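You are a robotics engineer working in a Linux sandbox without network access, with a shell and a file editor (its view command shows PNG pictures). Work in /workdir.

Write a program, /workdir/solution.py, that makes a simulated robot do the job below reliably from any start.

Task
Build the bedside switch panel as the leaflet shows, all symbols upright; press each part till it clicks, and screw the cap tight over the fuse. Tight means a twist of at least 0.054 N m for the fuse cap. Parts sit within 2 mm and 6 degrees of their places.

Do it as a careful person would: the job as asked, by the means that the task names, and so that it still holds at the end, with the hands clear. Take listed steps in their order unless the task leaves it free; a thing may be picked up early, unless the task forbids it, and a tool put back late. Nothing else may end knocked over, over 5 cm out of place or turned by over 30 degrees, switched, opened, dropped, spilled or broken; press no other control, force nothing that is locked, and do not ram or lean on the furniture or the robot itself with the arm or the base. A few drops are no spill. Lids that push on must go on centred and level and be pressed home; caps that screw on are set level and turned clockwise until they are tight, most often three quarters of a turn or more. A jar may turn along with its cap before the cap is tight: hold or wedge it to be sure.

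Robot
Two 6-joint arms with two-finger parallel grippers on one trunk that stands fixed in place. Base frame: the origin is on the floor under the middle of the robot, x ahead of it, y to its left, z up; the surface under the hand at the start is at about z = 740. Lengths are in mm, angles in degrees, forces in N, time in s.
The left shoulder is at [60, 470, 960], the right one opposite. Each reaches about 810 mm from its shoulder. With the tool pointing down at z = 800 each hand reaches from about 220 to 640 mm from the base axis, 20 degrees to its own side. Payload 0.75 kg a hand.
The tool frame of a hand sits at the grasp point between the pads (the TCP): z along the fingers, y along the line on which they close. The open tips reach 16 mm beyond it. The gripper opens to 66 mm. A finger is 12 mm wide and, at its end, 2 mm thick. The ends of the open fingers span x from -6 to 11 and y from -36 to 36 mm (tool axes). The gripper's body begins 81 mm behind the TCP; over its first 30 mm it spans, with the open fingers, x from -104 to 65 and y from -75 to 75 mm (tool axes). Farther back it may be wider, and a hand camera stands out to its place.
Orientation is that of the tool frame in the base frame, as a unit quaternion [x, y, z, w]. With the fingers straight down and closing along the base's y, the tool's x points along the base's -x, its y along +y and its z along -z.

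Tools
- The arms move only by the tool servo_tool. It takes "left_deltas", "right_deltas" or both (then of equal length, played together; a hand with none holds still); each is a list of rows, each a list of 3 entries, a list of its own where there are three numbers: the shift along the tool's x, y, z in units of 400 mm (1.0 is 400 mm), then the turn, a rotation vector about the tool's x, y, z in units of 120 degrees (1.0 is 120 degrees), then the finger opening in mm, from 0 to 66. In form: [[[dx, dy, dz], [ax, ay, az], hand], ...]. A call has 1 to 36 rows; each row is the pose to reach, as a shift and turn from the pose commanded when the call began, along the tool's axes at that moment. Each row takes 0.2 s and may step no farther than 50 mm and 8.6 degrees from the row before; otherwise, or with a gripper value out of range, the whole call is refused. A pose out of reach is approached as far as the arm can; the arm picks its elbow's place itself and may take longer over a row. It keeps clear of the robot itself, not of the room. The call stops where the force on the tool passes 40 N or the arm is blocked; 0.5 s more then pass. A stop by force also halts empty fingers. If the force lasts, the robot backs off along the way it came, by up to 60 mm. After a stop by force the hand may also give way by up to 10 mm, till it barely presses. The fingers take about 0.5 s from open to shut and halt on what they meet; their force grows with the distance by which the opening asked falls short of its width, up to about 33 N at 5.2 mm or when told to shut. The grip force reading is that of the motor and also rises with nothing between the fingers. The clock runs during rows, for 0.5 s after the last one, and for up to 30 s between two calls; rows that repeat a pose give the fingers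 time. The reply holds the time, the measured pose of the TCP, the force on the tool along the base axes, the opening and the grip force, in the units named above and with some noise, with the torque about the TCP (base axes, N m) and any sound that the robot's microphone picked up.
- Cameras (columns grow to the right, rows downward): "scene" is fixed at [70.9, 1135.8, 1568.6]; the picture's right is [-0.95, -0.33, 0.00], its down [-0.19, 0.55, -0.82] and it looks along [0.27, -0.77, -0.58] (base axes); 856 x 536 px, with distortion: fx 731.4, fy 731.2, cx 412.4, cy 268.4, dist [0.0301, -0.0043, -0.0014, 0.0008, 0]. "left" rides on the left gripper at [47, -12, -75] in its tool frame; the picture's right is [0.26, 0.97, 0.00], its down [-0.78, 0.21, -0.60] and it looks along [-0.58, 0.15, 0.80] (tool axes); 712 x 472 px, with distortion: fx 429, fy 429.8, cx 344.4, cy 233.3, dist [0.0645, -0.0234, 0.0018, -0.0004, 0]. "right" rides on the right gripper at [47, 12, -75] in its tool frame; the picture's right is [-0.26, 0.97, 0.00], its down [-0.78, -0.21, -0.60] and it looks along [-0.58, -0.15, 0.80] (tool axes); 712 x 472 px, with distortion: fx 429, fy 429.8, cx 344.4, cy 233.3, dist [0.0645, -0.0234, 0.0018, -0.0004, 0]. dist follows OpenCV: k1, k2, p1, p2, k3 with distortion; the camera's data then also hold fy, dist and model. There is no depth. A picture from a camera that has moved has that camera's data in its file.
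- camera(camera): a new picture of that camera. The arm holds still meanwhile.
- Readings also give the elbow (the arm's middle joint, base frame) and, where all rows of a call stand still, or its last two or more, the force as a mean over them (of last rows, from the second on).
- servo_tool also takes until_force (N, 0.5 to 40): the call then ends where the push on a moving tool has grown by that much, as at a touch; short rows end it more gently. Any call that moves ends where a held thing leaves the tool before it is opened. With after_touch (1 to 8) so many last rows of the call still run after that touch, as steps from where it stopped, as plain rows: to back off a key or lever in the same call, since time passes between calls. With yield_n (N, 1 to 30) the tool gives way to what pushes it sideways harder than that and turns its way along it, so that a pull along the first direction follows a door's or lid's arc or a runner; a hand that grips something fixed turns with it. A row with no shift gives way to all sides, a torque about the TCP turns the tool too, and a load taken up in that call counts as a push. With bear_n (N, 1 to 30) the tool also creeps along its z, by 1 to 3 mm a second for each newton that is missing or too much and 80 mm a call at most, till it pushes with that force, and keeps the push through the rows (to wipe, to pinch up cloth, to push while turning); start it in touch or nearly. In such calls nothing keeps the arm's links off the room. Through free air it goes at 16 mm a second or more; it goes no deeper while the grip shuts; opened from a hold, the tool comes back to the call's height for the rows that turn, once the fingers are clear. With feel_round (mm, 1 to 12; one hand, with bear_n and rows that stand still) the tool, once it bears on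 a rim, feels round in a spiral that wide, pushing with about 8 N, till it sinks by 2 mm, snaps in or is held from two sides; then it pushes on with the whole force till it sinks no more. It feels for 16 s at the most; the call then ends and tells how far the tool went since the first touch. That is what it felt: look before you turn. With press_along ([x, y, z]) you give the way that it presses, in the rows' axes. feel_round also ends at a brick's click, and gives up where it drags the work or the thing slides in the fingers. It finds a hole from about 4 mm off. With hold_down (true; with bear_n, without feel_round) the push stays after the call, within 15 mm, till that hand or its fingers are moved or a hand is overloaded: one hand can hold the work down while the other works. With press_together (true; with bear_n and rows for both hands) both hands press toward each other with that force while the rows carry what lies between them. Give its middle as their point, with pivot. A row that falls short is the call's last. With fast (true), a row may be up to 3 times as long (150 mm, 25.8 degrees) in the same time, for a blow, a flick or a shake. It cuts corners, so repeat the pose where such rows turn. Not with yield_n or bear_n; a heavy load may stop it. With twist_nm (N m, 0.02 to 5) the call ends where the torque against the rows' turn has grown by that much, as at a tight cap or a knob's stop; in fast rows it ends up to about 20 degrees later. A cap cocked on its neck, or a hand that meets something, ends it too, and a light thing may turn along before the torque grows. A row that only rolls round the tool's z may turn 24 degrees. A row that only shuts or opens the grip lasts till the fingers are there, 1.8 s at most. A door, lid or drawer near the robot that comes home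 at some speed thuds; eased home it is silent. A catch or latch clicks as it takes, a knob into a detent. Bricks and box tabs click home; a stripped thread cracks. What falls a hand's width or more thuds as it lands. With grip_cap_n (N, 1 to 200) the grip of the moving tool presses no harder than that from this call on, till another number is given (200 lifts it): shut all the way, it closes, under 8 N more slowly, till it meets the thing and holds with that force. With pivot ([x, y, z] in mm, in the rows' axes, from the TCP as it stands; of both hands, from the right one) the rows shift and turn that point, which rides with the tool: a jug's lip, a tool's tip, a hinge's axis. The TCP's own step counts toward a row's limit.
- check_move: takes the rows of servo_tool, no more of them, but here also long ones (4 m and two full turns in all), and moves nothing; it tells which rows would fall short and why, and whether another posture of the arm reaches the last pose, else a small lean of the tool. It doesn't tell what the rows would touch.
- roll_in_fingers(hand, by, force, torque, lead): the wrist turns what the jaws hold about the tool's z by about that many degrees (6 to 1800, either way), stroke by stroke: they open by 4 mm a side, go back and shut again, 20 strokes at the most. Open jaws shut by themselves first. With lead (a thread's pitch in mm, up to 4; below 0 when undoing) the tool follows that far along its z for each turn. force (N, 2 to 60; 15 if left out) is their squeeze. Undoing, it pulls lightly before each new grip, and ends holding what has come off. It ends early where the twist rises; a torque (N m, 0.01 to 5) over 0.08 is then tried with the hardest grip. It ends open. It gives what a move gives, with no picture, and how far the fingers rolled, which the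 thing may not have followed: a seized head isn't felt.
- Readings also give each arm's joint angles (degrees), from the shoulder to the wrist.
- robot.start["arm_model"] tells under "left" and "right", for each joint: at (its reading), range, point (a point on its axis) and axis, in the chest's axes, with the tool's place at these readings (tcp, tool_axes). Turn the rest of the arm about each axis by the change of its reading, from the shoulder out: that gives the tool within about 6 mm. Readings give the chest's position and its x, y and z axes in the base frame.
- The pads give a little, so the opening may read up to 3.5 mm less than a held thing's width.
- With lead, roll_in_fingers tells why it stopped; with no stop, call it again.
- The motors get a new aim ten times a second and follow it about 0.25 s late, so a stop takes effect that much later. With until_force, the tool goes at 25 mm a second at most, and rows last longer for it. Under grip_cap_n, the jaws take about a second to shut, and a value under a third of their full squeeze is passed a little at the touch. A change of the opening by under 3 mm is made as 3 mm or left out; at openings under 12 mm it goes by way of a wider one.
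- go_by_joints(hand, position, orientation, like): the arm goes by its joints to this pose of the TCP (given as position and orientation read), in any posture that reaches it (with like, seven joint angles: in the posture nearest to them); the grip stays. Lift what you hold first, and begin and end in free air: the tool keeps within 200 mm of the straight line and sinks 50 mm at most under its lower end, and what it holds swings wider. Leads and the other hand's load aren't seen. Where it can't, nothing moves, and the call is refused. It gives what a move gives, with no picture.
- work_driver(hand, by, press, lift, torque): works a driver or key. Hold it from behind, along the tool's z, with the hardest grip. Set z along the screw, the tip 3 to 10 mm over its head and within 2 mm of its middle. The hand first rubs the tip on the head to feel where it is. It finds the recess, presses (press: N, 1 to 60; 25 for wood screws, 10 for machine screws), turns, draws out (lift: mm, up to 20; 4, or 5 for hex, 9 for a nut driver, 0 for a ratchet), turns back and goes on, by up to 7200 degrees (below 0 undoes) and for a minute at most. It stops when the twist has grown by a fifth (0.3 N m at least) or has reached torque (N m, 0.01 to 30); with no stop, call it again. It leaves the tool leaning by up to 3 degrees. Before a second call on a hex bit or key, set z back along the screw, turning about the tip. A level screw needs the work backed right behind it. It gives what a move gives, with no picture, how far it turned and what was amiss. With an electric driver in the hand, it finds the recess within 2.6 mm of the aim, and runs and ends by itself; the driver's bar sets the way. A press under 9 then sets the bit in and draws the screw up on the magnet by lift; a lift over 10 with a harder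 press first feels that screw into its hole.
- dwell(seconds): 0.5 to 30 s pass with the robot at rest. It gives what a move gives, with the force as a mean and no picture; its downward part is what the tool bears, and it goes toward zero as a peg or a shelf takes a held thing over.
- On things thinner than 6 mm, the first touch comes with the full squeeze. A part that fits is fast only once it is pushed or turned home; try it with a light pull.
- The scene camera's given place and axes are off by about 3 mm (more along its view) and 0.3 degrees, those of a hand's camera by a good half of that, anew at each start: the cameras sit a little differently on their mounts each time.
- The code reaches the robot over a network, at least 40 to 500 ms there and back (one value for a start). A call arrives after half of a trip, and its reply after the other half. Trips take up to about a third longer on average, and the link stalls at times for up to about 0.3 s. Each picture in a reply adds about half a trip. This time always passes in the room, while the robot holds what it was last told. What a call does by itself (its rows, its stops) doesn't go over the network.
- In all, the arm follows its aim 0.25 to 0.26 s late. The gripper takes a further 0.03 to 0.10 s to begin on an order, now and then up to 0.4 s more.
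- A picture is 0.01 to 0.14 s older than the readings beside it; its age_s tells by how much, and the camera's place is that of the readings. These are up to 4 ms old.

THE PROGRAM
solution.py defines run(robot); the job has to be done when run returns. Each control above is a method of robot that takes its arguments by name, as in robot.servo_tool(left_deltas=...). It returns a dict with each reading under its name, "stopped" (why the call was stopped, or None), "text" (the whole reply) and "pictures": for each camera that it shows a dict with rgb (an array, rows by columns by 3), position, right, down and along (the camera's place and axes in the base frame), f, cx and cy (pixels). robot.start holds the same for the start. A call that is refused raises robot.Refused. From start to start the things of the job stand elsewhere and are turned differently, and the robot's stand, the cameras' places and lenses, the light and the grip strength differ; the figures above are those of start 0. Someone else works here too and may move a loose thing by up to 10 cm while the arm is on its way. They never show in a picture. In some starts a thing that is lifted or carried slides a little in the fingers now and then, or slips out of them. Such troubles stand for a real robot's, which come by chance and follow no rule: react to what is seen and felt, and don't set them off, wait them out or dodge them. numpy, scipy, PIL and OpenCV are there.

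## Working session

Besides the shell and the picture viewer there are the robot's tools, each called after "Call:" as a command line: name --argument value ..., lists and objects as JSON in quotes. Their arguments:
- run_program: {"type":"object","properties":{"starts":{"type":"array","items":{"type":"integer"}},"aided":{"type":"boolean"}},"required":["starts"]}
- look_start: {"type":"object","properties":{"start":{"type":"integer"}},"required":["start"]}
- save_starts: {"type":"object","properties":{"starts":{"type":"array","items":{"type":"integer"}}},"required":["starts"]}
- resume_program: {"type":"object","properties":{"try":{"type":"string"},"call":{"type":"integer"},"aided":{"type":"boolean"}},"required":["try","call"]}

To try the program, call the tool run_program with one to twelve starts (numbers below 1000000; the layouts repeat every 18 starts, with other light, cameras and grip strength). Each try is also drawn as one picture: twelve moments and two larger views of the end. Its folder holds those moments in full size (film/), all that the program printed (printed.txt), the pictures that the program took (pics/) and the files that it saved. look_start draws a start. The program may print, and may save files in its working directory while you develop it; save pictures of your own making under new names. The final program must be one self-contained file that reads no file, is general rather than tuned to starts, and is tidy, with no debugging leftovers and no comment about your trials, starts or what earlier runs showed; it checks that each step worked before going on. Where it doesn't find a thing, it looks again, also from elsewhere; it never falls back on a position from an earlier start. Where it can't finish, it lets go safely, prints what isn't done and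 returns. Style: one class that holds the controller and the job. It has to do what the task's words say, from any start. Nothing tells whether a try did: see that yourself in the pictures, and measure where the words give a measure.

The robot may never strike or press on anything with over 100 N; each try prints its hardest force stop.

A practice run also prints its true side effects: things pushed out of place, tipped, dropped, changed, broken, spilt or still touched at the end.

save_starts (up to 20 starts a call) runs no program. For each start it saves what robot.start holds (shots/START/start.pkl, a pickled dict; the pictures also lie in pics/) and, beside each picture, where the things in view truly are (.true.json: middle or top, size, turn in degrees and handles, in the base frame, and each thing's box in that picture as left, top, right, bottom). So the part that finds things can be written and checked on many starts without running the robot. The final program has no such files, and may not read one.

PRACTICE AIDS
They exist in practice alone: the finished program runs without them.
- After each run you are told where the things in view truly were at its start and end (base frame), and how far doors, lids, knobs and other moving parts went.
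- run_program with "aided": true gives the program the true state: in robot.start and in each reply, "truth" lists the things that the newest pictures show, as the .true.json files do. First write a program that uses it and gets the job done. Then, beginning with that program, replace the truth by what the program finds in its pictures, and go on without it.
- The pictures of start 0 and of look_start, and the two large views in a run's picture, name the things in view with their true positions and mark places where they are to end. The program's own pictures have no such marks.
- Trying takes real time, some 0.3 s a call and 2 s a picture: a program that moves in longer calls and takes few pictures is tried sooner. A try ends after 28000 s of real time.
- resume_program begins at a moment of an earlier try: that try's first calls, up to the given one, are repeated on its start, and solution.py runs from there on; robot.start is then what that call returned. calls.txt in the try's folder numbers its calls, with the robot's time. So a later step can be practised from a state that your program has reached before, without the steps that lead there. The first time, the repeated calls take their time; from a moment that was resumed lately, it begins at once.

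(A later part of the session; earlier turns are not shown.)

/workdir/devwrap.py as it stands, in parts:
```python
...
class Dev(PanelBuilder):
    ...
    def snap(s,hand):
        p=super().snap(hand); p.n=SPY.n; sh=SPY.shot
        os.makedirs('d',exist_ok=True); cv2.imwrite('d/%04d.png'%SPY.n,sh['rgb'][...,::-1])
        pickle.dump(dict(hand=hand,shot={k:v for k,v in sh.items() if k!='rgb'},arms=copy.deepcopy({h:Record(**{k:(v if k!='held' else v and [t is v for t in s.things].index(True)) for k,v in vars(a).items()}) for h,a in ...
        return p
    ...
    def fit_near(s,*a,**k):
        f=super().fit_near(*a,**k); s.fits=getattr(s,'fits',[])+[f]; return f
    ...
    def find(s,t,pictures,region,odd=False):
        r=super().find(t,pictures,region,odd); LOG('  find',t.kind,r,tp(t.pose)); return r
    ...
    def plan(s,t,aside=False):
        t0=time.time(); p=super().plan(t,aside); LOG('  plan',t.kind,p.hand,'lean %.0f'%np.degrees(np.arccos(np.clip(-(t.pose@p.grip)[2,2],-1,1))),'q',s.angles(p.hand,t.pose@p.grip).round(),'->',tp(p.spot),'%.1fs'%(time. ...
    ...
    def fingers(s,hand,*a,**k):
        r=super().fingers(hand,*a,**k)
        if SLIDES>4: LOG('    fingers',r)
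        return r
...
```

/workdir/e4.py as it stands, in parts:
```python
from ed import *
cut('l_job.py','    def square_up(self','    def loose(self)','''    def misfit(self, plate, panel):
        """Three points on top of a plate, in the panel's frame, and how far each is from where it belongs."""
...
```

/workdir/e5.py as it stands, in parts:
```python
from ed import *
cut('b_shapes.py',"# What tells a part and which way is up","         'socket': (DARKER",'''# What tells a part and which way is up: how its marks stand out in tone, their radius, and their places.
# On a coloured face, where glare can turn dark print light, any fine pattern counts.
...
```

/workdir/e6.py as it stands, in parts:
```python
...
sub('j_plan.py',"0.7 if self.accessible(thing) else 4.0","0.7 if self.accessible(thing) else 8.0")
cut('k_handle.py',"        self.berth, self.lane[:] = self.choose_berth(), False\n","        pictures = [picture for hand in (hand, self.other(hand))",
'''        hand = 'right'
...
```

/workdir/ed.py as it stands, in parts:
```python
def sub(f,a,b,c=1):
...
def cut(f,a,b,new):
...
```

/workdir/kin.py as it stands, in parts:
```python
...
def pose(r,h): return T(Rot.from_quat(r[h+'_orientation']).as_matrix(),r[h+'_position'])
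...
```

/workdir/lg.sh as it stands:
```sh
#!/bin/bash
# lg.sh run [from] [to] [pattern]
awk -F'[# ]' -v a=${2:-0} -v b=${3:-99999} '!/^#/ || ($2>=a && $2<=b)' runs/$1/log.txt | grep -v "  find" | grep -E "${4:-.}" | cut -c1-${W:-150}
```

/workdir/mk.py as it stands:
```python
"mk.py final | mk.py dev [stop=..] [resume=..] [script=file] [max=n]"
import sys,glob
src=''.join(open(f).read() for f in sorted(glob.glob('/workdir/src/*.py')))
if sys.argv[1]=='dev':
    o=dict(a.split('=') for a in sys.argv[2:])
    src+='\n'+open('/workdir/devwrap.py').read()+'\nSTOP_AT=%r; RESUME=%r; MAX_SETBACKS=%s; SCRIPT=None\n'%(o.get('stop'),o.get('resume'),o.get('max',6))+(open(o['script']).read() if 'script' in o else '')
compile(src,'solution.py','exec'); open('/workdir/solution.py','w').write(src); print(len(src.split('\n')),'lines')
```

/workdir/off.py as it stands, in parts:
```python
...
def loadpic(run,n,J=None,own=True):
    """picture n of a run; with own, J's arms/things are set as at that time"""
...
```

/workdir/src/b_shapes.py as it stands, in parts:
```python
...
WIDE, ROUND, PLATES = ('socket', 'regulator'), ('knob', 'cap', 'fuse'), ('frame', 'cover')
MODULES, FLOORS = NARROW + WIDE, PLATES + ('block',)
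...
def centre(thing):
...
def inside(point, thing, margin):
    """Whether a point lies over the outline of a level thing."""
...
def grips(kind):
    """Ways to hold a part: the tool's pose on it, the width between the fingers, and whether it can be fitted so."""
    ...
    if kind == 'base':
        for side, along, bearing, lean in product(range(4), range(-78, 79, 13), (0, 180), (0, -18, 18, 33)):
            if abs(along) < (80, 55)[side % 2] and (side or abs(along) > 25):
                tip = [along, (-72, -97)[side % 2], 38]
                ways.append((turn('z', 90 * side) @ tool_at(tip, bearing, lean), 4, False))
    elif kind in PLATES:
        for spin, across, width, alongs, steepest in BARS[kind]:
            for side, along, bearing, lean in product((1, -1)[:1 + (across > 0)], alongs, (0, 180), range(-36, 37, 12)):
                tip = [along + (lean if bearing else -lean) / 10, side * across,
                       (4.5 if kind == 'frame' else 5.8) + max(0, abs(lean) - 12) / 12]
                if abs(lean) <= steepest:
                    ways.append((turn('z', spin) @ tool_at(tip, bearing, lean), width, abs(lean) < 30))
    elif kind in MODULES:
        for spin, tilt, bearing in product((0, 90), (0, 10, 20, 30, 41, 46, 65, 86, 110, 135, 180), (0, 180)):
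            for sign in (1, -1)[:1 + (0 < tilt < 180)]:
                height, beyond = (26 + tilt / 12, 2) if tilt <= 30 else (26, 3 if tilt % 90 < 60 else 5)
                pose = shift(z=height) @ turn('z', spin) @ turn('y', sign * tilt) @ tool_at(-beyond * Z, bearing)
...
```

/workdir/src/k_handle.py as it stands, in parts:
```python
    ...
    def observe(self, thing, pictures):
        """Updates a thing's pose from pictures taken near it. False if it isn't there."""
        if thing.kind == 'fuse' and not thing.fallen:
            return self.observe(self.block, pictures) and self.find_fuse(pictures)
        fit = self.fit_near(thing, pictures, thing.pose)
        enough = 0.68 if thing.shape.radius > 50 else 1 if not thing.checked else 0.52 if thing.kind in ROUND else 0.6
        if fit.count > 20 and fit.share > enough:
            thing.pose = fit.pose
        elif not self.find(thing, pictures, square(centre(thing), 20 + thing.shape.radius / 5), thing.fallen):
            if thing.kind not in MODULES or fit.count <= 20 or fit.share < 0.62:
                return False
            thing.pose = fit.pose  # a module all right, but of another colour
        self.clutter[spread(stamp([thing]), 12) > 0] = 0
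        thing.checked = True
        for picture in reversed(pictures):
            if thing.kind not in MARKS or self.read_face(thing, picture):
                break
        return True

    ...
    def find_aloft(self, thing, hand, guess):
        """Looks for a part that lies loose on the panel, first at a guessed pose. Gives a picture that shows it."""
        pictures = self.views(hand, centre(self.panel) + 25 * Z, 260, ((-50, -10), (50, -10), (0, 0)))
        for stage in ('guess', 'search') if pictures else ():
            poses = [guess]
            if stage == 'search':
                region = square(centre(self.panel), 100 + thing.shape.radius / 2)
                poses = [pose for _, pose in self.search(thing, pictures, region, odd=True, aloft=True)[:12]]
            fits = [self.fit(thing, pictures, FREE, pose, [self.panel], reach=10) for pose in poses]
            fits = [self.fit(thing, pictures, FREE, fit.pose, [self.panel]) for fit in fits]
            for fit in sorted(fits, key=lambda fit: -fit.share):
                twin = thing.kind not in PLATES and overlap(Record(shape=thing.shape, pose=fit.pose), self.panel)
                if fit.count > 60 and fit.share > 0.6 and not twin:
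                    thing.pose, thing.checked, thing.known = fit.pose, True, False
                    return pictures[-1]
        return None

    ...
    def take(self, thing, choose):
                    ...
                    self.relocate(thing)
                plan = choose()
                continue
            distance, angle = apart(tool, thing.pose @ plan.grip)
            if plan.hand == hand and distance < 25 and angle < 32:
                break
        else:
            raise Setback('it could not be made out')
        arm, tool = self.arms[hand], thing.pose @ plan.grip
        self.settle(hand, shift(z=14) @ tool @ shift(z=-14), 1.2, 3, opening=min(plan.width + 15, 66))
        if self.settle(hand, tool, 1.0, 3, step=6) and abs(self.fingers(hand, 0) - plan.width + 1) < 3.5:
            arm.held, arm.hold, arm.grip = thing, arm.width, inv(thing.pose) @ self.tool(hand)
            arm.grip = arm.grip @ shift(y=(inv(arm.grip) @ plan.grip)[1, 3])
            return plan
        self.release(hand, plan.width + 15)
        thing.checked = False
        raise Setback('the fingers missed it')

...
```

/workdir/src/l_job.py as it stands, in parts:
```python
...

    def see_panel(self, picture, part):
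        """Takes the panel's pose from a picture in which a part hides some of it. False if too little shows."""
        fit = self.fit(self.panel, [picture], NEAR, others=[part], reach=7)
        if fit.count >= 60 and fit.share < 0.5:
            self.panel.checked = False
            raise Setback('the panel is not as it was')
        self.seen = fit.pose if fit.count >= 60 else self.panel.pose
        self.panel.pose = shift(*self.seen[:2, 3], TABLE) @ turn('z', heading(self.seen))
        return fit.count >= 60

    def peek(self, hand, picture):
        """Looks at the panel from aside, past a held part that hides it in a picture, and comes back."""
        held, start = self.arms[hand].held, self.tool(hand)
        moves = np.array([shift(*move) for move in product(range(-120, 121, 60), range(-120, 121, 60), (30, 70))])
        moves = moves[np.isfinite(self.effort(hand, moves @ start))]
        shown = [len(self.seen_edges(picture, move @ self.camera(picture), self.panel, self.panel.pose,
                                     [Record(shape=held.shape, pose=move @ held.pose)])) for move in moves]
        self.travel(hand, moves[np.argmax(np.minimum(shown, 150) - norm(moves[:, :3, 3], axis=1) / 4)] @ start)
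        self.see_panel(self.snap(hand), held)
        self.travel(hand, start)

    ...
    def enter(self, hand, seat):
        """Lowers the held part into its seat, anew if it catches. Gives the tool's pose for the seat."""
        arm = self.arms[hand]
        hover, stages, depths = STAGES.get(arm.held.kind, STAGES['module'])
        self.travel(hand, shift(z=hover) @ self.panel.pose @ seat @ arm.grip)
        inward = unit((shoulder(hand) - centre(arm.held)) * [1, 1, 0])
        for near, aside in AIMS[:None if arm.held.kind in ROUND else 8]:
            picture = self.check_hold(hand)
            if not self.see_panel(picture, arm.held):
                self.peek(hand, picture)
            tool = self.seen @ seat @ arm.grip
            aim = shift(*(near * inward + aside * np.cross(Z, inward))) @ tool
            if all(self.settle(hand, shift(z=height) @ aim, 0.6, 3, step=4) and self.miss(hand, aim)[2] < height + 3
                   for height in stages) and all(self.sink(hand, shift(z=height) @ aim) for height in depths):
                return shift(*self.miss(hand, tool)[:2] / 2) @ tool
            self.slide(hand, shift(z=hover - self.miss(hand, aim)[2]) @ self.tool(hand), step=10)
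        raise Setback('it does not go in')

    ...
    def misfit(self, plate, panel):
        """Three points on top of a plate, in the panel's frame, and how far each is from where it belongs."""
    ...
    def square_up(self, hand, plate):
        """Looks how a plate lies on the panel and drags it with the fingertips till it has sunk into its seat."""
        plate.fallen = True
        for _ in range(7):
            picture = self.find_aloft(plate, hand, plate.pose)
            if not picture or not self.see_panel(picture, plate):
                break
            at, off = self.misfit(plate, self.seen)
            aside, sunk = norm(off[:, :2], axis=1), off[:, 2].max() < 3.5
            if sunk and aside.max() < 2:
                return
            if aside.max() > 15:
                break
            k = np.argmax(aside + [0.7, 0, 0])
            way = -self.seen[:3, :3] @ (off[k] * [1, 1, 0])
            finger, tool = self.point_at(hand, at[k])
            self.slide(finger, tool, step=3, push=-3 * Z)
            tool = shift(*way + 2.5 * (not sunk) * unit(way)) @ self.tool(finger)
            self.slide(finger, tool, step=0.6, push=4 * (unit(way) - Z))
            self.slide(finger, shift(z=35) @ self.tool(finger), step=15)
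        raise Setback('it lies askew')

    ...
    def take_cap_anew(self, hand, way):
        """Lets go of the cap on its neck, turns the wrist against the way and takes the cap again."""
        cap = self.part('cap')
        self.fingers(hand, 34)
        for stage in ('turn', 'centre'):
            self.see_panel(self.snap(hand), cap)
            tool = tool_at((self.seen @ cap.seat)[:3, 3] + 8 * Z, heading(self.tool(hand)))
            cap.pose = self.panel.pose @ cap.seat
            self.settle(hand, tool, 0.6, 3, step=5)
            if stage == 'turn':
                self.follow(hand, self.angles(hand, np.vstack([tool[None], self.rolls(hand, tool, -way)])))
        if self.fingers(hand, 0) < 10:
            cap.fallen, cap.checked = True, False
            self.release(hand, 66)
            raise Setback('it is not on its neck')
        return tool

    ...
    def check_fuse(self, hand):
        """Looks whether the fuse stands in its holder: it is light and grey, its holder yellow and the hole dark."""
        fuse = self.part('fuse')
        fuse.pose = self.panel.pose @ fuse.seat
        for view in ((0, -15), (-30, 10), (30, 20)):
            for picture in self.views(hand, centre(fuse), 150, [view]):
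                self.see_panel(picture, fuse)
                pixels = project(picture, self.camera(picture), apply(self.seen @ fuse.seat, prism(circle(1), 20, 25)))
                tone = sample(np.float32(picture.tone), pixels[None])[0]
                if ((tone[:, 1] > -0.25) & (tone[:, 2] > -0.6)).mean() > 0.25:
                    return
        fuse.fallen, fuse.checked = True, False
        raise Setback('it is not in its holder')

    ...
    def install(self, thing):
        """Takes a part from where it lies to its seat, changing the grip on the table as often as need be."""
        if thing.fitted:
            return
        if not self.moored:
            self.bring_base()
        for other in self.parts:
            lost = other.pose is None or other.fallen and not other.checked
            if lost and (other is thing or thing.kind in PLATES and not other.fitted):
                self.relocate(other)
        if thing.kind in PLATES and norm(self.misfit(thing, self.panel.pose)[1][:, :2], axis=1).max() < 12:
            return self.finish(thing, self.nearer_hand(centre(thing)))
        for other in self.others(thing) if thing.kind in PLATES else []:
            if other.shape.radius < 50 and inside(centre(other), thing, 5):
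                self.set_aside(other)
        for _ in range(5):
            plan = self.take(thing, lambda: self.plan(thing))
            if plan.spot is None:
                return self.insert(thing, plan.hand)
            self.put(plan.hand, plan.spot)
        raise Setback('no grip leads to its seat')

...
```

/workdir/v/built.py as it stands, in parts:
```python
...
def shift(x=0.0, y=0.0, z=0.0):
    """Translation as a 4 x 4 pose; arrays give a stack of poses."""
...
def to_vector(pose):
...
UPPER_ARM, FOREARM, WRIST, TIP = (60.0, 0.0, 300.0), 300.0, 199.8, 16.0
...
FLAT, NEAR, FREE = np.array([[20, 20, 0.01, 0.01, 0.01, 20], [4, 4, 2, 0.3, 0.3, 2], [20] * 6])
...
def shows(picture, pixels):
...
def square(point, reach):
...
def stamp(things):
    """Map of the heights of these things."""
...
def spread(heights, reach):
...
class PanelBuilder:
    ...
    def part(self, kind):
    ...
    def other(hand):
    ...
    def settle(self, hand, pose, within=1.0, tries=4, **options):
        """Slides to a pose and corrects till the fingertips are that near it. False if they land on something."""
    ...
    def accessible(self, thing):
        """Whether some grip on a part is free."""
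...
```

View /workdir/v/m.png

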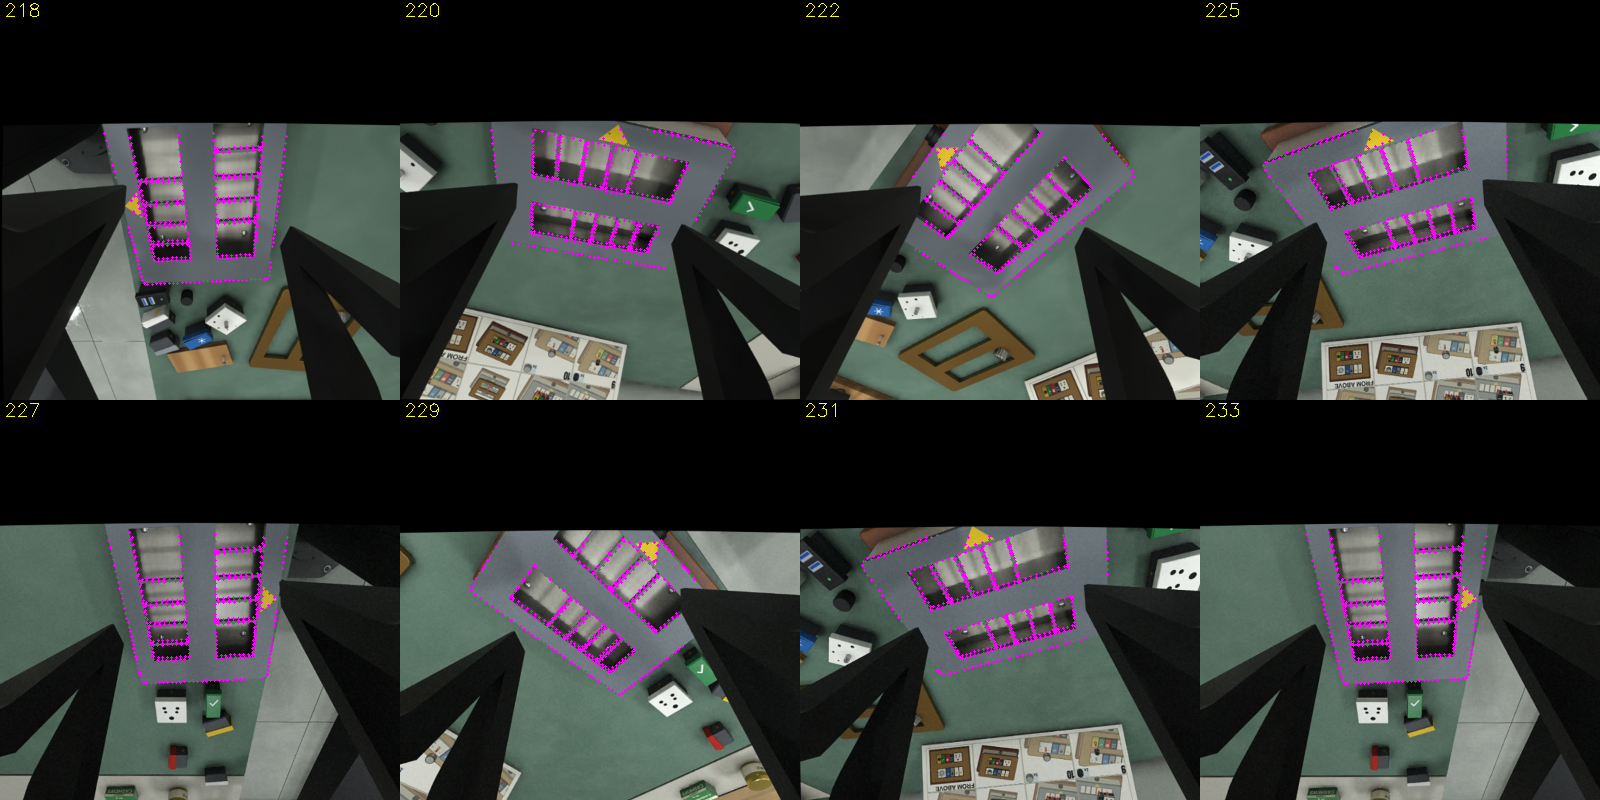

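```bash
cd /workdir && W=170 ./lg.sh 064_start17 316 358 | grep -v slide; W=170 ./lg.sh 064_start17 447 476;  W=170 ./lg.sh 064_start15 209 262
```

```text
#316 ==== light real 748 sim 609
#316 !! SETBACK <run_path>.Setback: there is no way to take it
#322   observe light True 0.81/506 [295.4 346.7 9.5] y-58.4 t86.0 known moved 0.7 0.8 | true light d=[3.3 4.5 -0.3] y-59 t86 z739.0
#322   plan light left lean 0 q [24.0 14.0 143.0 3.0 25.0 -36.0] -> [358.0 248.0 9.5] y-80.0 t86.0 1.7s
#322 ==== take light real 761 sim 622
#322   plan light left lean 0 q [24.0 14.0 143.0 3.0 25.0 -36.0] -> [358.0 248.0 9.5] y-80.0 t86.0 1.8s
#324   observe light True 0.78/152 [295.4 346.5 9.5] y-58.7 t86.0 known moved 0.3 0.3 | true light d=[3.4 4.3 -0.3] y-59 t86 z739.0
#331   hold light w 43.9 0.87/123 [0.5 -0.5 0.3 -0.6 0.6 0.3] | true light d=[3.2 4.3 -0.4] y-83 t86 z758.0
#335 ==== take light real 778 sim 643
#335   plan light left lean 40 q [12.0 27.0 135.0 94.0 38.0 26.0] -> [355.0 250.0 0.0] y-160.0 t0.0 1.6s
#337   observe light True 0.77/153 [358.2 248.1 9.5] y-80.3 t86.0 known moved 0.2 0.3 | true light d=[3.2 4.1 -0.3] y-81 t86 z739.0
#346   hold light w 43.9 0.91/123 [0.6 -0.0 -0.1 -1.0 -0.4 -0.0] | true light d=[3.2 3.6 0.3] y-160 t1 z760.0
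#351 ==== take light real 801 sim 670
#351   plan light left lean 20 q [27.0 31.0 104.0 20.0 61.0 -145.0] -> None 0.1s
#353   observe light True 0.73/162 [354.9 250.8 -0.0] y-159.0 t0.0 known moved 1.0 1.0 | true light d=[3.9 4.8 -0.7] y-159 t0 z740.0
#358 ==== insert light real 810 sim 684
#447 ==== insert regulator real 958 sim 826
#449   hold regulator w 43.9 0.61/128 [1.1 0.2 -1.3 0.2 0.5 0.3] | true regulator d=[4.0 5.2 -0.6] y-91 t1 z817.0
#449   aim 0.74/253 panel moved [1.9 -1.2 0.7 0.2 -0.0 0.1]
#450     slide push 0.0 miss [1.1 0.3 -1.0] F [10.4 10.4 -2.5] w 43.9
#451     slide push 0.0 miss [1.7 -0.0 -0.0] F [9.8 9.8 -3.1] w 43.9
#452     slide push 0.0 miss [-0.0 1.0 0.3] F [6.7 5.4 -2.7] w 43.9
#453     slide push 0.0 miss [-1.1 -1.7 -1.2] F [-1.1 -0.7 1.3] w 43.9
#454     slide push 0.0 miss [-0.4 -1.0 -1.2] F [-6.0 -7.1 -0.4] w 43.9
#455     slide push 0.0 miss [0.4 2.1 1.2] F [1.4 2.7 -2.2] w 43.9
#456     slide push 0.0 miss [0.4 1.0 0.1] F [0.7 2.1 2.8] w 43.9
#457     slide push 0.0 miss [1.1 1.4 2.4] F [-1.8 -1.3 1.6] w 43.9
#458     slide push 2.0 miss [0.2 0.6 0.6] F [-3.0 -2.2 3.9] w 43.9
#459     slide push 7.0 miss [0.2 0.5 0.4] F [-3.7 -4.2 9.5] w 43.9
#460     slide push 12.0 miss [0.3 0.4 0.3] F [-1.5 -3.4 13.0] w 43.9
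#461     slide push 17.0 miss [0.4 0.4 0.3] F [3.5 1.9 22.4] w 43.9
#468     slide push 2.0 miss [0.6 -0.4 2.2] F [-5.1 -6.1 7.7] w 0.0
#469     slide push 2.0 miss [0.6 -0.3 2.3] F [-10.4 -12.5 5.7] w 0.0
#470     slide push 7.0 miss [0.4 -0.6 2.4] F [-6.3 -6.4 -1.0] w 0.0
#471     slide push 12.0 miss [0.5 -0.5 2.2] F [8.4 9.9 9.8] w 0.0
#472     slide push 17.0 miss [0.7 -0.5 1.9] F [-3.0 -4.4 21.9] w 0.0
#473     slide push 22.0 miss [0.6 -0.5 2.1] F [4.2 5.5 17.6] w 0.0
#474     slide push 27.0 miss [0.7 -0.6 2.0] F [0.5 -1.9 21.6] w 0.0
#475    STOPPED stopped in row 1 (right hand): the force on the tool passed its limit at 40 N (the readings are from after the stop); the commanded pose is now the me
#475     heard: snap
#475     slide push 32.0 miss [0.4 -0.8 1.3] F [3.3 3.7 1.5] w 0.0
#476    press_on [45.0 35.0 78.6] gap 1.3 6 0
#476 ==== socket real 1006 sim 864
#476   plan socket left lean 0 q [15.0 30.0 103.0 3.0 48.0 94.0] -> None 0.0s
#209 calibrate 6 share 1.00 ['[396.9 47.7 0.0] y-93.9 t0.0']
#209 ==== frame real 577 sim 412
#209   plan frame left lean 0 q [10.0 45.0 79.0 -2.0 55.0 25.0] -> None 0.0s
#212   observe frame True 0.79/328 [550.3 381.3 0.0] y-165.8 t0.0  moved 0.3 0.1 | true frame d=[3.3 -2.7 0.5] y-166 t0 z740.0
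#215 ==== insert frame real 590 sim 429
#216    STOPPED stopped in row 5 (left hand): the held thing left the tool; the commanded pose is now the measured one
#216 !! SETBACK <run_path>.Setback: it slipped out of the fingers
#226   observe frame True 0.84/1006 [552.6 381.4 0.0] y-166.7 t0.0  moved 0.1 0.0 | true frame d=[3.6 -2.6 0.5] y-166 t0 z740.0
#226 ==== take frame real 606 sim 445
#226   plan frame left lean 0 q [10.0 46.0 78.0 -2.0 56.0 25.0] -> None 0.0s
#228   observe frame True 0.79/329 [552.2 381.3 0.0] y-166.7 t0.0  moved 0.3 0.0 | true frame d=[3.2 -2.7 0.5] y-166 t0 z740.0
#234 ==== insert frame real 615 sim 455
#236   hold frame w 28.3 0.75/183 [-1.1 0.1 0.4 0.2 0.1 0.2] | true frame d=[2.3 -3.2 -0.0] y-94 t0 z806.0
#236   aim 0.74/27 panel moved [0.2 -0.2 0.1 0.0 -0.0 -0.1]
#238   aim 0.73/67 panel moved [0.0 -0.1 0.4 0.0 0.0 0.1]
#240     slide push 0.0 miss [1.7 0.6 1.7] F [1.4 -2.1 1.5] w 28.3
#241     slide push 0.0 miss [1.3 0.9 1.3] F [-1.5 1.7 -0.5] w 28.3
#242     slide push 0.0 miss [1.6 0.4 1.3] F [-0.1 0.4 1.7] w 28.3
#243     slide push 0.0 miss [0.5 0.1 1.2] F [0.2 -0.7 3.2] w 28.3
#244     slide push 2.0 miss [0.1 0.3 1.1] F [-5.1 6.8 4.8] w 28.3
#245     slide push 7.0 miss [0.2 0.3 0.9] F [2.6 -3.4 13.2] w 28.3
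#246     slide push 12.0 miss [0.2 0.2 0.9] F [-3.6 5.6 16.5] w 28.3
#247     heard: snap
#247     slide push 17.0 miss [0.2 0.6 -0.1] F [-3.8 4.4 21.6] w 28.3
#250 ==== light real 637 sim 473
#250   plan light left lean 10 q [22.0 31.0 103.0 9.0 51.0 55.0] -> None 0.0s
#252   observe light True 0.84/168 [430.1 296.0 0.0] y-139.5 t0.0 known moved 1.8 0.5 | true light d=[3.1 -3.0 -0.6] y-139 t0 z740.0
#258 !! SETBACK <run_path>.Setback: the fingers missed it
#258 ==== take light real 644 sim 484
#258   plan light left lean 0 q [26.0 28.0 108.0 -2.0 43.0 67.0] -> None 0.0s
#260   observe light False 0.13/169 [430.1 296.0 0.0] y-139.5 t0.0 known moved 0.0 0.0 | true lamp d=[63.1 -5.0 6.4] y-128 t86 z739.0
```

```bash
cd /workdir && cat > e7.py <<'E'
from ed import *
sub('l_job.py',"if other.shape.radius < 50 and inside(centre(other), thing, 5):","if other.shape.radius < 50 and inside(centre(other), thing, 5) and self.accessible(other):")
sub('b_shapes.py',"tip = [along + (lean if bearing else -lean) / 10, side * across,","tip = [along + (1 if bearing else -1) * (1 + lean / 10), side * across,")
cut('k_handle.py',"        arm, tool = self.arms[hand], thing.pose @ plan.grip\n        self.settle(","            arm.held, arm.hold",
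'''        arm, landed = self.arms[hand], True
        for aside in (0, -3, 3)[:3 if thing.kind in PLATES else 1]:  # a finger may land on a thin bar
            tool = thing.pose @ plan.grip @ shift(x=aside)
            if landed:
                self.settle(hand, shift(z=14) @ tool @ shift(z=-14), 1.2, 3, opening=min(plan.width + 15, 66))
                landed = not self.settle(hand, tool, 1.0, 3, step=6)
        if not landed and abs(self.fingers(hand, 0) - plan.width + 1) < 3.5:
''')
cut('k_handle.py',"        if fit.count > 20 and fit.share > enough:","        self.clutter[spread(stamp([thing]), 12)",
'''        share = fit.share * (fit.count > 20)
        if share > enough:
            thing.pose = fit.pose
        else:
            found = self.find(thing, pictures, square(centre(thing), 20 + thing.shape.radius / 5), thing.fallen)
            rival = self.fit_near(thing, pictures, thing.pose).share + 0.15 if found else 0
            if thing.kind in MODULES and share > max(0.62, rival):
                thing.pose = fit.pose  # a module all right, but of another colour or in a glare
            elif not found:
                return False
''')
sub('k_handle.py','first at a guessed pose. Gives a picture that shows it."""','first at a guessed pose. Gives pictures that show it."""')
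sub('k_handle.py',"""                    return pictures[-1]
        return None""","""                    return pictures
        return []""")
sub('l_job.py','''    def see_panel(self, picture, part):
        """Takes the panel's pose from a picture in which a part hides some of it. False if too little shows."""
        fit = self.fit(self.panel, [picture], NEAR''','''    def see_panel(self, pictures, part):
        """Takes the panel's pose from pictures in which a part hides some of it. False if too little shows."""
        fit = self.fit(self.panel, pictures, NEAR''')
sub('l_job.py',"self.see_panel(self.snap(hand), held)","self.see_panel([self.snap(hand)], held)")
sub('l_job.py',"self.see_panel(picture, arm.held)","self.see_panel([picture], arm.held)")
sub('l_job.py',"self.see_panel(self.snap(hand), cap)","self.see_panel([self.snap(hand)], cap)")
sub('l_job.py',"self.see_panel(picture, fuse)","self.see_panel([picture], fuse)")
sub('l_job.py','''            picture = self.find_aloft(plate, hand, plate.pose)
            if not picture or not self.see_panel(picture, plate):
                break
''','''            pictures = self.find_aloft(plate, hand, plate.pose)
            if not pictures:
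                break
            self.see_panel(pictures, plate)
''')
E
python3 e7.py; grep -n "see_panel" src/*.py devwrap.py; cat > an25.py <<'E'
from off import *
g=grips('frame')
for p in g.poses[:10]: print((p@[0,0,TIP,1])[:3],'z',p[:3,2],'x',p[:3,0])
for run,ns in (('064_start3',(218,220,222)),('064_start3',(225,227,229)),('064_start3',(231,233,235))):
    J,_=loadpic(run,ns[-1]); ps=[loadpic(run,n,J,False)[1] for n in ns]
    t=J.part('frame'); f=J.fit(t,ps,FREE,t.pose,[J.panel]); t.pose=f.pose
    g=J.fit(J.panel,ps,NEAR,others=[t],reach=7); print(f.share,g.share,g.count,to_vector(inv(J.panel.pose)@g.pose),J.misfit(t,g.pose)[1].round(1).tolist())
E
python3 an25.py; cat src/f_fit.py
```

```text
src/l_job.py:3:    def see_panel(self, pictures, part):
src/l_job.py:21:        self.see_panel([self.snap(hand)], held)
src/l_job.py:56:            if not self.see_panel([picture], arm.held):
src/l_job.py:127:            self.see_panel(pictures, plate)
src/l_job.py:168:            self.see_panel([self.snap(hand)], cap)
src/l_job.py:221:                self.see_panel([picture], fuse)
devwrap.py:56:    def see_panel(s,picture,part):
devwrap.py:58:        try: return super().see_panel(picture,part)
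[-32.35   0.     5.5 ] z [ 0.41 -0.   -0.91] x [0.91 0.   0.41]
[-33.55   0.     4.5 ] z [ 0.21 -0.   -0.98] x [0.98 0.   0.21]
[-34.75   0.     4.5 ] z [ 0. -0. -1.] x [1. 0. 0.]
[-35.95   0.     4.5 ] z [-0.21 -0.   -0.98] x [ 0.98 -0.   -0.21]
[-37.15   0.     5.5 ] z [-0.41 -0.   -0.91] x [ 0.91 -0.   -0.41]
[-35.15   0.     5.5 ] z [-0.41  0.   -0.91] x [-0.91  0.    0.41]
[-33.95   0.     4.5 ] z [-0.21  0.   -0.98] x [-0.98  0.    0.21]
[-32.75   0.     4.5 ] z [ 0.  0. -1.] x [-1.  0.  0.]
[-31.55   0.     4.5 ] z [ 0.21  0.   -0.98] x [-0.98  0.   -0.21]
[-30.35   0.     5.5 ] z [ 0.41  0.   -0.91] x [-0.91  0.   -0.41]
0.8586808 0.7848713 110 [-0.64 -0.33 -0.2  -0.05 -0.05 -0.19] [[0.0, -0.3, 1.4], [0.0, -0.3, 1.4], [0.0, -0.2, 1.4]]
0.88432395 0.8187565 95 [-0.1   0.36 -0.7   0.07 -0.03 -0.18] [[-0.2, -0.8, 2.6], [-0.2, -0.9, 2.6], [-0.2, -0.8, 2.5]]
0.8820582 0.7895338 88 [-0.21  0.55 -1.04  0.09 -0.02 -0.3 ] [[0.0, -1.0, 2.7], [0.0, -1.1, 2.7], [0.0, -0.8, 2.7]]
    # ------------------------------------------------------------ fitting shapes to edges

    def seen_edges(self, picture, camera, thing, pose, others=()):
        """Indices of the edge points of a thing that nothing known hides from the camera."""
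        shape = thing.shape
        ways = unit((inv(pose) @ camera)[:3, 3] - shape.points)
        facing = np.einsum('nfk,nk->nf', shape.faces, ways) > 0.03
        rounded = (shape.faces[:, 0] * shape.faces[:, 1]).sum(-1) > 0.6
        index = np.nonzero((~rounded | (facing[:, 0] != facing[:, 1]))
                           & shows(picture, project(picture, camera, apply(pose, shape.points))))[0]
        for planes, place in [(shape.planes, pose)] + [(other.shape.planes, other.pose) for other in others]:
            move = inv(place) @ pose
            hits = cast(planes, apply(move, shape.points[index]), ways[index] @ move[:3, :3].T, 0.15)
            index = index[np.isinf(hits).all(1)]
        return index

    def match_edges(self, picture, camera, shape, pose, index, reach, hub):
        """For edge points: how a small move of the thing about a hub shifts each across its edge, how far off the
        picture has that edge (pixels), and how distinct it is there."""
        points = apply(pose, shape.points[index])
        at = project(picture, camera, points)
        along = unit(project(picture, camera, points + 0.1 * shape.along[index] @ pose[:3, :3].T) - at)
        across = along @ [[0, 1], [-1, 0]]
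        rates = np.stack([((project(picture, camera, points + 0.01 * axis) - at) * across).sum(-1) / 0.01
                          for axis in (X, Y, Z)], -1)
        rates = np.c_[rates, np.radians(np.cross(points - hub, rates))]
        steps = np.arange(-int(2.5 * reach) - 3, int(2.5 * reach) + 3.1, 0.5)
        profile = sum(sample(picture.rgb, at[:, None] + steps[:, None] * across[:, None] + k * along[:, None])
                      for k in (-2, 0, 2)) / 3
        slope = norm(profile[:, 2:] - profile[:, :-2], axis=-1)
        low, peak, high, steps = slope[:, :-2], slope[:, 1:-1], slope[:, 2:], steps[2:-2]
        merit = (peak > low) * (peak >= high) * peak / (peak + 8) * np.exp(-0.3 * (steps / reach) ** 2)
        best = np.arange(len(at)), merit.argmax(1)
        low, peak, high = low[best], peak[best], high[best]
        offset = steps[best[1]] + np.clip(0.25 * (low - high) / np.minimum(low - 2 * peak + high, -1e-6), -1, 1)
        return rates, offset, (merit[best] > 0) * peak ** 2 / (peak ** 2 + 36)

    def fit(self, thing, pictures, freedom=FLAT, pose=None, others=(), reach=5.0, joint=None):
        """Shifts and turns a thing's shape onto its edges in pictures. freedom: the spread allowed along and about
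        x, y and z, or the axes of a joint on the thing. Gives the pose, the share of edges met, their number and
        the fit's stiffness."""
        pose = start = thing.pose if pose is None else pose
        pivot, axes = (0 * Z, np.eye(3)) if joint is None else (joint[:3, 3], (pose @ joint)[:3, :3])
        axes = np.kron(np.eye(2), axes)
        cameras, stiff = [self.camera(picture) for picture in pictures], axes / np.square(freedom) @ axes.T
        for count, reach in enumerate(np.geomspace(reach, 1, 9)):
            if count in (0, 5):
                seen = [self.seen_edges(p, c, thing, pose, others) for p, c in zip(pictures, cameras)]
            hub = apply(pose, pivot)[0]
            parts = [self.match_edges(p, c, thing.shape, pose, index, reach, hub)
                     for p, c, index in zip(pictures, cameras, seen) if len(index)]
            if not parts:
                return Record(pose=start, share=0.0, count=0, stiff=stiff)
            rates, offset, weight = (np.concatenate(part) for part in zip(*parts))
            gone = np.r_[hub - apply(start, pivot)[0], to_vector(pose @ inv(start))[3:]]
            step = np.zeros(6)
            for _ in range(4):
                pull = rates.T * weight / (1 + ((offset - rates @ step) / (0.6 * reach)) ** 2) / (2 * reach ** 2)
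                step = np.linalg.solve(pull @ rates + stiff, pull @ offset - stiff @ gone)
            pose = shift(*hub) @ from_vector(step) @ shift(*-hub) @ pose
        return Record(pose=pose, share=(weight * (abs(offset) < 1.2)).mean(), count=len(weight), stiff=pull @ rates)
```

```bash
cd /workdir && python3 mk.py dev max=10
```

```text
2068 lines
```

Call:
run_program --starts '[15,4,6,7]' --aided true

```text
start 15: the program ran to its end; ended at 1434 s after 801 calls; force stops 0; side effects: none; picture: runs/066_start15/film.png
truly, at the start (base frame, mm): switch panel base middle [570.0, 150.0, 766.0], turned -87.0 degrees; fuse middle [409.0, -204.0, 756.0], turned -93.0 degrees; grid frame middle [547.0, 384.0, 745.0], turned -166.0 degrees; light switch middle [421.0, 200.0, 751.0], turned 23.0 degrees; light switch middle [360.0, -311.0, 751.0], turned 129.0 degrees; lamp switch middle [367.0, 301.0, 751.0], turned -128.0 degrees; cooling switch middle [354.0, -98.0, 751.0], turned 169.0 degrees; fan regulator middle [413.0, 17.0, 761.0], turned -123.0 degrees; socket module middle [345.0, 223.0, 755.0], turned -10.0 degrees; charger module middle [425.0, -99.0, 751.0], turned 128.0 degrees; privacy switch middle [331.0, 385.0, 751.0], turned -149.0 degrees; housekeeping switch middle [360.0, 120.0, 751.0], turned 26.0 degrees; fuse holder middle [328.0, -32.0, 751.0], turned 94.0 degrees; fuse cap middle [542.0, -80.0, 748.0], turned -162.0 degrees; cover plate middle [587.0, -120.0, 745.0], turned -72.0 degrees; regulator knob middle [554.0, -6.0, 747.0], turned 146.0 degrees
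truly, at the end (base frame, mm): switch panel base middle [380.0, 3.0, 766.0], turned -90.0 degrees; fuse middle [345.0, -54.0, 811.0], turned -100.0 degrees; grid frame middle [380.0, 3.0, 793.0], turned -90.0 degrees; light switch middle [415.0, 37.0, 795.0], turned -90.0 degrees; light switch middle [415.0, 60.0, 795.0], turned -90.0 degrees; lamp switch middle [415.0, 15.0, 795.0], turned -89.0 degrees; cooling switch middle [415.0, -8.0, 795.0], turned -90.0 degrees; fan regulator middle [415.0, -42.0, 798.0], turned -90.0 degrees; socket module middle [345.0, 48.0, 793.0], turned -90.0 degrees; charger module middle [345.0, 14.0, 793.0], turned -90.0 degrees; privacy switch middle [345.0, -8.0, 795.0], turned -89.0 degrees; housekeeping switch middle [345.0, -31.0, 795.0], turned -90.0 degrees; fuse holder middle [346.0, -53.0, 795.0], turned -90.0 degrees; fuse cap middle [542.0, -80.0, 748.0], turned -162.0 degrees; cover plate middle [380.0, 3.0, 799.0], turned -90.0 degrees; regulator knob middle [554.0, -6.0, 747.0], turned 146.0 degrees
truly, parts that move: breakfast box left front ear turns from 90 (shut) to 0 (open) degrees: -0 at the start, -0 to -0 on the way, -0 at the end
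holder it slipped out of the fingers
cap there is no way to take it
cap there is no way to take it
cap there is no way to take it
cap there is no way to take it
cap there is no way to take it
cap there is no way to take it
cap there is no way to take it
clearing the hands there is no way to take it
Not fitted: cap, knob

start 4: the program ran to its end; ended at 1649 s after 918 calls; force stops 0; side effects: none; picture: runs/066_start4/film.png
truly, at the start (base frame, mm): switch panel base middle [552.0, -8.0, 766.0], turned -83.0 degrees; fuse middle [360.0, -325.0, 756.0], turned -91.0 degrees; grid frame middle [516.0, 228.0, 745.0], turned 92.0 degrees; light switch middle [453.0, 381.0, 751.0], turned -86.0 degrees; light switch middle [375.0, -160.0, 751.0], turned 180.0 degrees; lamp switch middle [397.0, 65.0, 751.0], turned 23.0 degrees; cooling switch middle [385.0, 354.0, 751.0], turned 74.0 degrees; fan regulator middle [286.0, -204.0, 761.0], turned -154.0 degrees; socket module middle [355.0, 229.0, 755.0], turned -84.0 degrees; charger module middle [392.0, -15.0, 751.0], turned 68.0 degrees; privacy switch middle [295.0, 68.0, 751.0], turned 107.0 degrees; housekeeping switch middle [367.0, -85.0, 751.0], turned 25.0 degrees; fuse holder middle [292.0, 346.0, 751.0], turned -155.0 degrees; fuse cap middle [325.0, -377.0, 748.0], turned 178.0 degrees; cover plate middle [536.0, -247.0, 745.0], turned 92.0 degrees; regulator knob middle [384.0, -229.0, 747.0], turned -178.0 degrees
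truly, at the end (base frame, mm): switch panel base middle [348.0, -17.0, 766.0], turned -104.0 degrees; fuse middle [301.0, -63.0, 811.0], turned 177.0 degrees; grid frame middle [348.0, -17.0, 793.0], turned -104.0 degrees; light switch middle [390.0, 7.0, 795.0], turned -104.0 degrees; light switch middle [396.0, 29.0, 795.0], turned -105.0 degrees; cooling switch middle [380.0, -36.0, 795.0], turned -104.0 degrees; fan regulator middle [371.0, -69.0, 798.0], turned -104.0 degrees; socket module middle [325.0, 35.0, 793.0], turned -104.0 degrees; housekeeping switch middle [306.0, -41.0, 795.0], turned -105.0 degrees; fuse holder middle [301.0, -63.0, 795.0], turned -104.0 degrees; fuse cap middle [301.0, -63.0, 818.0], turned 23.0 degrees; cover plate middle [348.0, -17.0, 799.0], turned 76.0 degrees; vane middle [328.0, -538.0, 778.0], turned -90.0 degrees; vane middle [328.0, -582.0, 778.0], turned -90.0 degrees; vane middle [408.0, -538.0, 778.0], turned -90.0 degrees; vane middle [408.0, -582.0, 778.0], turned -90.0 degrees
holder there is no way to take it
cap there is no way to take it
The panel is built.

start 6: the program ran to its end; ended at 1534 s after 949 calls; force stops 0; side effects: none; picture: runs/066_start6/film.png
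truly, at the start (base frame, mm): switch panel base middle [547.0, -44.0, 766.0], turned -86.0 degrees; fuse middle [370.0, -336.0, 756.0], turned -104.0 degrees; grid frame middle [535.0, 213.0, 745.0], turned -132.0 degrees; light switch middle [383.0, -14.0, 751.0], turned 136.0 degrees; light switch middle [382.0, -421.0, 751.0], turned -79.0 degrees; lamp switch middle [322.0, 127.0, 751.0], turned 27.0 degrees; cooling switch middle [314.0, 328.0, 751.0], turned -120.0 degrees; fan regulator middle [536.0, -239.0, 761.0], turned 13.0 degrees; socket module middle [342.0, 215.0, 755.0], turned -120.0 degrees; charger module middle [417.0, -191.0, 751.0], turned -22.0 degrees; privacy switch middle [370.0, 62.0, 751.0], turned 102.0 degrees; housekeeping switch middle [298.0, 7.0, 751.0], turned 117.0 degrees; fuse holder middle [343.0, -90.0, 751.0], turned 153.0 degrees; fuse cap middle [331.0, -206.0, 749.0], turned 50.0 degrees; cover plate middle [544.0, -383.0, 745.0], turned 7.0 degrees; regulator knob middle [492.0, -348.0, 751.0], turned -22.0 degrees
truly, at the end (base frame, mm): switch panel base middle [340.0, -15.0, 766.0], turned -83.0 degrees; fuse middle [311.0, -75.0, 811.0], turned -71.0 degrees; grid frame middle [340.0, -15.0, 793.0], turned -83.0 degrees; light switch middle [368.0, 45.0, 795.0], turned -83.0 degrees; light switch middle [371.0, 23.0, 795.0], turned -83.0 degrees; lamp switch middle [373.0, 1.0, 795.0], turned -83.0 degrees; cooling switch middle [376.0, -22.0, 795.0], turned -83.0 degrees; fan regulator middle [380.0, -55.0, 798.0], turned -83.0 degrees; socket module middle [300.0, 26.0, 793.0], turned -83.0 degrees; charger module middle [304.0, -8.0, 793.0], turned -84.0 degrees; privacy switch middle [306.0, -30.0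, 795.0], turned -84.0 degrees; housekeeping switch middle [309.0, -52.0, 795.0], turned -84.0 degrees; fuse holder middle [312.0, -75.0, 795.0], turned -83.0 degrees; fuse cap middle [312.0, -75.0, 818.0], turned -114.0 degrees; cover plate middle [340.0, -15.0, 799.0], turned 97.0 degrees; regulator knob middle [380.0, -55.0, 816.0], turned 120.0 degrees
truly, parts that move: breakfast box left front ear turns from 90 (shut) to 0 (open) degrees: -0 at the start, -0 to -0 on the way, -0 at the end
base the fingers missed it
cooling there is no way to take it
The panel is built.

start 7: the program ran to its end; ended at 2249 s after 1305 calls; force stops 0; side effects: sp cool on the floor; picture: runs/066_start7/film.png
truly, at the start (base frame, mm): switch panel base middle [600.0, -77.0, 766.0], turned -88.0 degrees; fuse middle [418.0, -411.0, 756.0], turned -72.0 degrees; grid frame middle [566.0, 184.0, 745.0], turned 130.0 degrees; light switch middle [317.0, 103.0, 751.0], turned 95.0 degrees; light switch middle [348.0, -322.0, 751.0], turned -111.0 degrees; lamp switch middle [390.0, 104.0, 751.0], turned 98.0 degrees; cooling switch middle [332.0, 31.0, 751.0], turned 0.0 degrees; fan regulator middle [329.0, -209.0, 761.0], turned 126.0 degrees; socket module middle [323.0, -36.0, 755.0], turned -92.0 degrees; charger module middle [437.0, -164.0, 751.0], turned 83.0 degrees; privacy switch middle [407.0, -24.0, 751.0], turned 106.0 degrees; housekeeping switch middle [421.0, -98.0, 751.0], turned 121.0 degrees; fuse holder middle [389.0, 181.0, 751.0], turned -41.0 degrees; fuse cap middle [558.0, -222.0, 748.0], turned -115.0 degrees; cover plate middle [606.0, -339.0, 745.0], turned -117.0 degrees; regulator knob middle [542.0, -332.0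, 757.0], turned -112.0 degrees
truly, at the end (base frame, mm): switch panel base middle [383.0, 32.0, 766.0], turned -90.0 degrees; fuse middle [418.0, -411.0, 756.0], turned -72.0 degrees; grid frame middle [383.0, 32.0, 793.0], turned -90.0 degrees; lamp switch middle [418.0, 44.0, 795.0], turned -90.0 degrees; cooling switch middle [217.0, 51.0, 11.0], turned 37.0 degrees; socket module middle [505.0, -258.0, 756.0], turned -160.0 degrees; charger module middle [459.0, -352.0, 756.0], turned 120.0 degrees; privacy switch middle [489.0, -454.0, 751.0], turned 79.0 degrees; housekeeping switch middle [355.0, -323.0, 758.0], turned -60.0 degrees; fuse cap middle [555.0, -224.0, 748.0], turned -91.0 degrees; cover plate middle [603.0, -343.0, 745.0], turned -114.0 degrees; regulator knob middle [539.0, -337.0, 757.0], turned -110.0 degrees; breakfast box left side middle [362.0, 620.0, 741.0], turned to 0.0 degrees (shut 90.0, open 0.0); breakfast box left front ear middle [362.0, 508.0, 741.0], turned to -0.0 degrees (shut 90.0, open 0.0); breakfast box left back ear middle [362.0, 732.0, 741.0], turned to 0.0 degrees (shut 90.0, open 0.0); breakfast box middle [489.0, 620.0, 741.0], turned 0.0 degrees
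truly, parts that move: breakfast box left side turns from 90 (shut) to 0 (open) degrees: 0 at the start, 0 to 0 on the way, 0 at the end; breakfast box left front ear turns from 90 (shut) to 0 (open) degrees: -0 at the start, -0 to -0 on the way, -0 at the end; breakfast box left back ear turns from 90 (shut) to 0 (open) degrees: 0 at the start, 0 to 0 on the way, 0 at the end
frame there is no way to take it
frame the fingers missed it
frame the fingers missed it
frame there is no way to take it
frame the fingers missed it
cooling there is no way to take it
cooling there is no way to take it
cooling it is nowhere to be seen
cooling it is nowhere to be seen
cooling there is no way to take it
cooling it is nowhere to be seen
stopped
```

```bash
cd /workdir; python3 sm.py 066; grep -h FINAL runs/066*/log.txt;  W=170 ./lg.sh 066_start15 755 801 | grep -v slide | head -30
```

```text
066_start15:  surve@0 base@67+++++++++++ frame@252 inser@259(18) light@274++ inser@308(22) light@325 inser@332(24p) lamp@357++ inser@390(20p) cooli@417+ inser@436(16) regul@452 inser@460(20) socke@479 inser@488(19) charg@505+ inser@524(15) priva@540++ inser@572(20) house@585 inser@594(20) holde@611 inser@621[STOP@632][!it slipped out of the finger@632][gone holde@642]+ inser@658(32p) cover@686 inser@693(26p) fuse@731 inser@738 cap@751[!there is no way to take it@751]+[!there is no way to take it@757]+[!there is no way to take it@763]+[!there is no way to take it@769]+[!there is no way to take it@775]+[!there is no way to take it@781]+[!there is no way to take it@787]+[!there is no way to take it@793] end@801 end@801 ['real 1573 sim 1434']
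066_start4:  surve@0 base@67+++++ frame@171 inser@176(21) light@193+ inser@211(18) light@228++ inser@258(21) lamp@273++ inser@304(23) cooli@321++ inser@352(24) regul@371 inser@378(21) socke@396 inser@403(35p) charg@427+ inser@446(18) priva@462 inser@469(22) house@486+ inser@505(19) holde@519[!there is no way to take it@519]+++ inser@556(28p) cover@583 inser@591(26p) fuse@627 inser@633 cap@646[!there is no way to take it@646]++ inser@684 turn@693 knob@888 inser@895() clear@914 end@918 end@918 ['real 1886 sim 1648']
066_start6:  surve@0 base@67+++[!the fingers missed it@125]+[gone light@127]++ frame@202 inser@214(23) light@230+ inser@249(19) light@262+ inser@281(27) lamp@299++ inser@330(32p) cooli@356[!there is no way to take it@356]+++ inser@399(29p) regul@423 inser@432(33p) socke@459 inser@474(24) charg@491++ inser@527(24) priva@543++ inser@579(23) house@596+ inser@616(20) holde@633+ inser@652(23) cover@667+ inser@698(28p) fuse@738 inser@746 cap@763 inser@770 turn@779 knob@908+ inser@929(25) clear@945 end@949 end@949 ['real 1708 sim 1534']
066_start7:  surve@0[gone cap@67] base@72++++++++(thud) frame@229[!there is no way to take it@238]+[!the fingers missed it@252]+[!the fingers missed it@262]+[gone cap@264][gone cap@274][gone cap@278][gone cap@282][!there is no way to take it@286][gone cap@292][gone cap@302]+[!the fingers missed it@319]+ inser@326(26) light@345+ inser@367(28p) light@397++ inser@429(28) lamp@447++ inser@481(22) cooli@498[gone cooli@500][!there is no way to take it@549][gone cooli@556]+[gone cooli@605][gone cooli@617]+[!there is no way to take it@629][gone cooli@636][gone cooli@722][gone cooli@726][!it is nowhere to be seen@726]+[gone cooli@810][gone cooli@820]+[gone cooli@913][gone cooli@925]+[gone cooli@938][gone cooli@948][gone cooli@1029][gone cooli@1033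][!it is nowhere to be seen@1033]+[!there is no way to take it@1115][gone cooli@1122]+[gone cooli@1214][gone cooli@1301][gone cooli@1305][!it is nowhere to be seen@1305] end@1305 end@1305 ['real 2464 sim 2248']
#916 FINAL []
#947 FINAL []
#757   observe cap True 0.60/236 [540.8 -74.2 8.8] y106.1 t90.0 known moved 19.4 180.0 | true cap d=[1.5 -3.3 0.8] y-162 t88 z737.0
#757 ==== take knob real 1392 sim 1282
#757 !! SETBACK <run_path>.Setback: there is no way to take it
#763   observe knob True 0.76/275 [555.5 -10.0 -0.0] y35.1 t0.0 known moved 0.9 3.2 | true knob d=[1.5 -4.0 0.5] y146 t0 z740.0
#763 ==== take cap real 1417 sim 1302
#763 !! SETBACK <run_path>.Setback: there is no way to take it
#769   observe cap True 0.68/236 [540.6 -74.2 8.8] y106.3 t90.0 known moved 0.2 0.2 | true cap d=[1.3 -3.3 0.8] y-162 t88 z737.0
#769 ==== take knob real 1443 sim 1322
#769 !! SETBACK <run_path>.Setback: there is no way to take it
#775   observe knob True 0.72/278 [555.3 -10.0 -0.0] y21.3 t0.0 known moved 0.1 1.0 | true knob d=[1.3 -4.0 0.5] y146 t0 z740.0
#775 ==== take cap real 1469 sim 1342
#775 !! SETBACK <run_path>.Setback: there is no way to take it
#781   observe cap True 0.67/236 [540.9 -74.4 8.8] y106.3 t90.0 known moved 0.4 0.0 | true cap d=[1.6 -3.6 0.8] y-162 t88 z737.0
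#781 ==== take knob real 1493 sim 1363
#781 !! SETBACK <run_path>.Setback: there is no way to take it
#787   observe knob True 0.71/276 [555.4 -10.0 -0.0] y23.4 t0.0 known moved 0.1 1.6 | true knob d=[1.4 -4.0 0.5] y146 t0 z740.0
#787 ==== take cap real 1517 sim 1382
#787 !! SETBACK <run_path>.Setback: there is no way to take it
#793   observe cap True 0.69/236 [540.7 -74.3 8.8] y107.0 t90.0 known moved 0.2 0.7 | true cap d=[1.5 -3.4 0.8] y-162 t88 z737.0
#793 ==== take knob real 1543 sim 1403
#793 !! SETBACK <run_path>.Setback: there is no way to take it
#799   observe knob True 0.77/278 [555.5 -10.1 -0.0] y22.4 t0.0 known moved 0.2 4.9 | true knob d=[1.5 -4.1 0.5] y146 t0 z740.0
#801 ==== end real 1573 sim 1434
#801 cpu 310 rss 616
#801 ==== end real 1573 sim 1434
```

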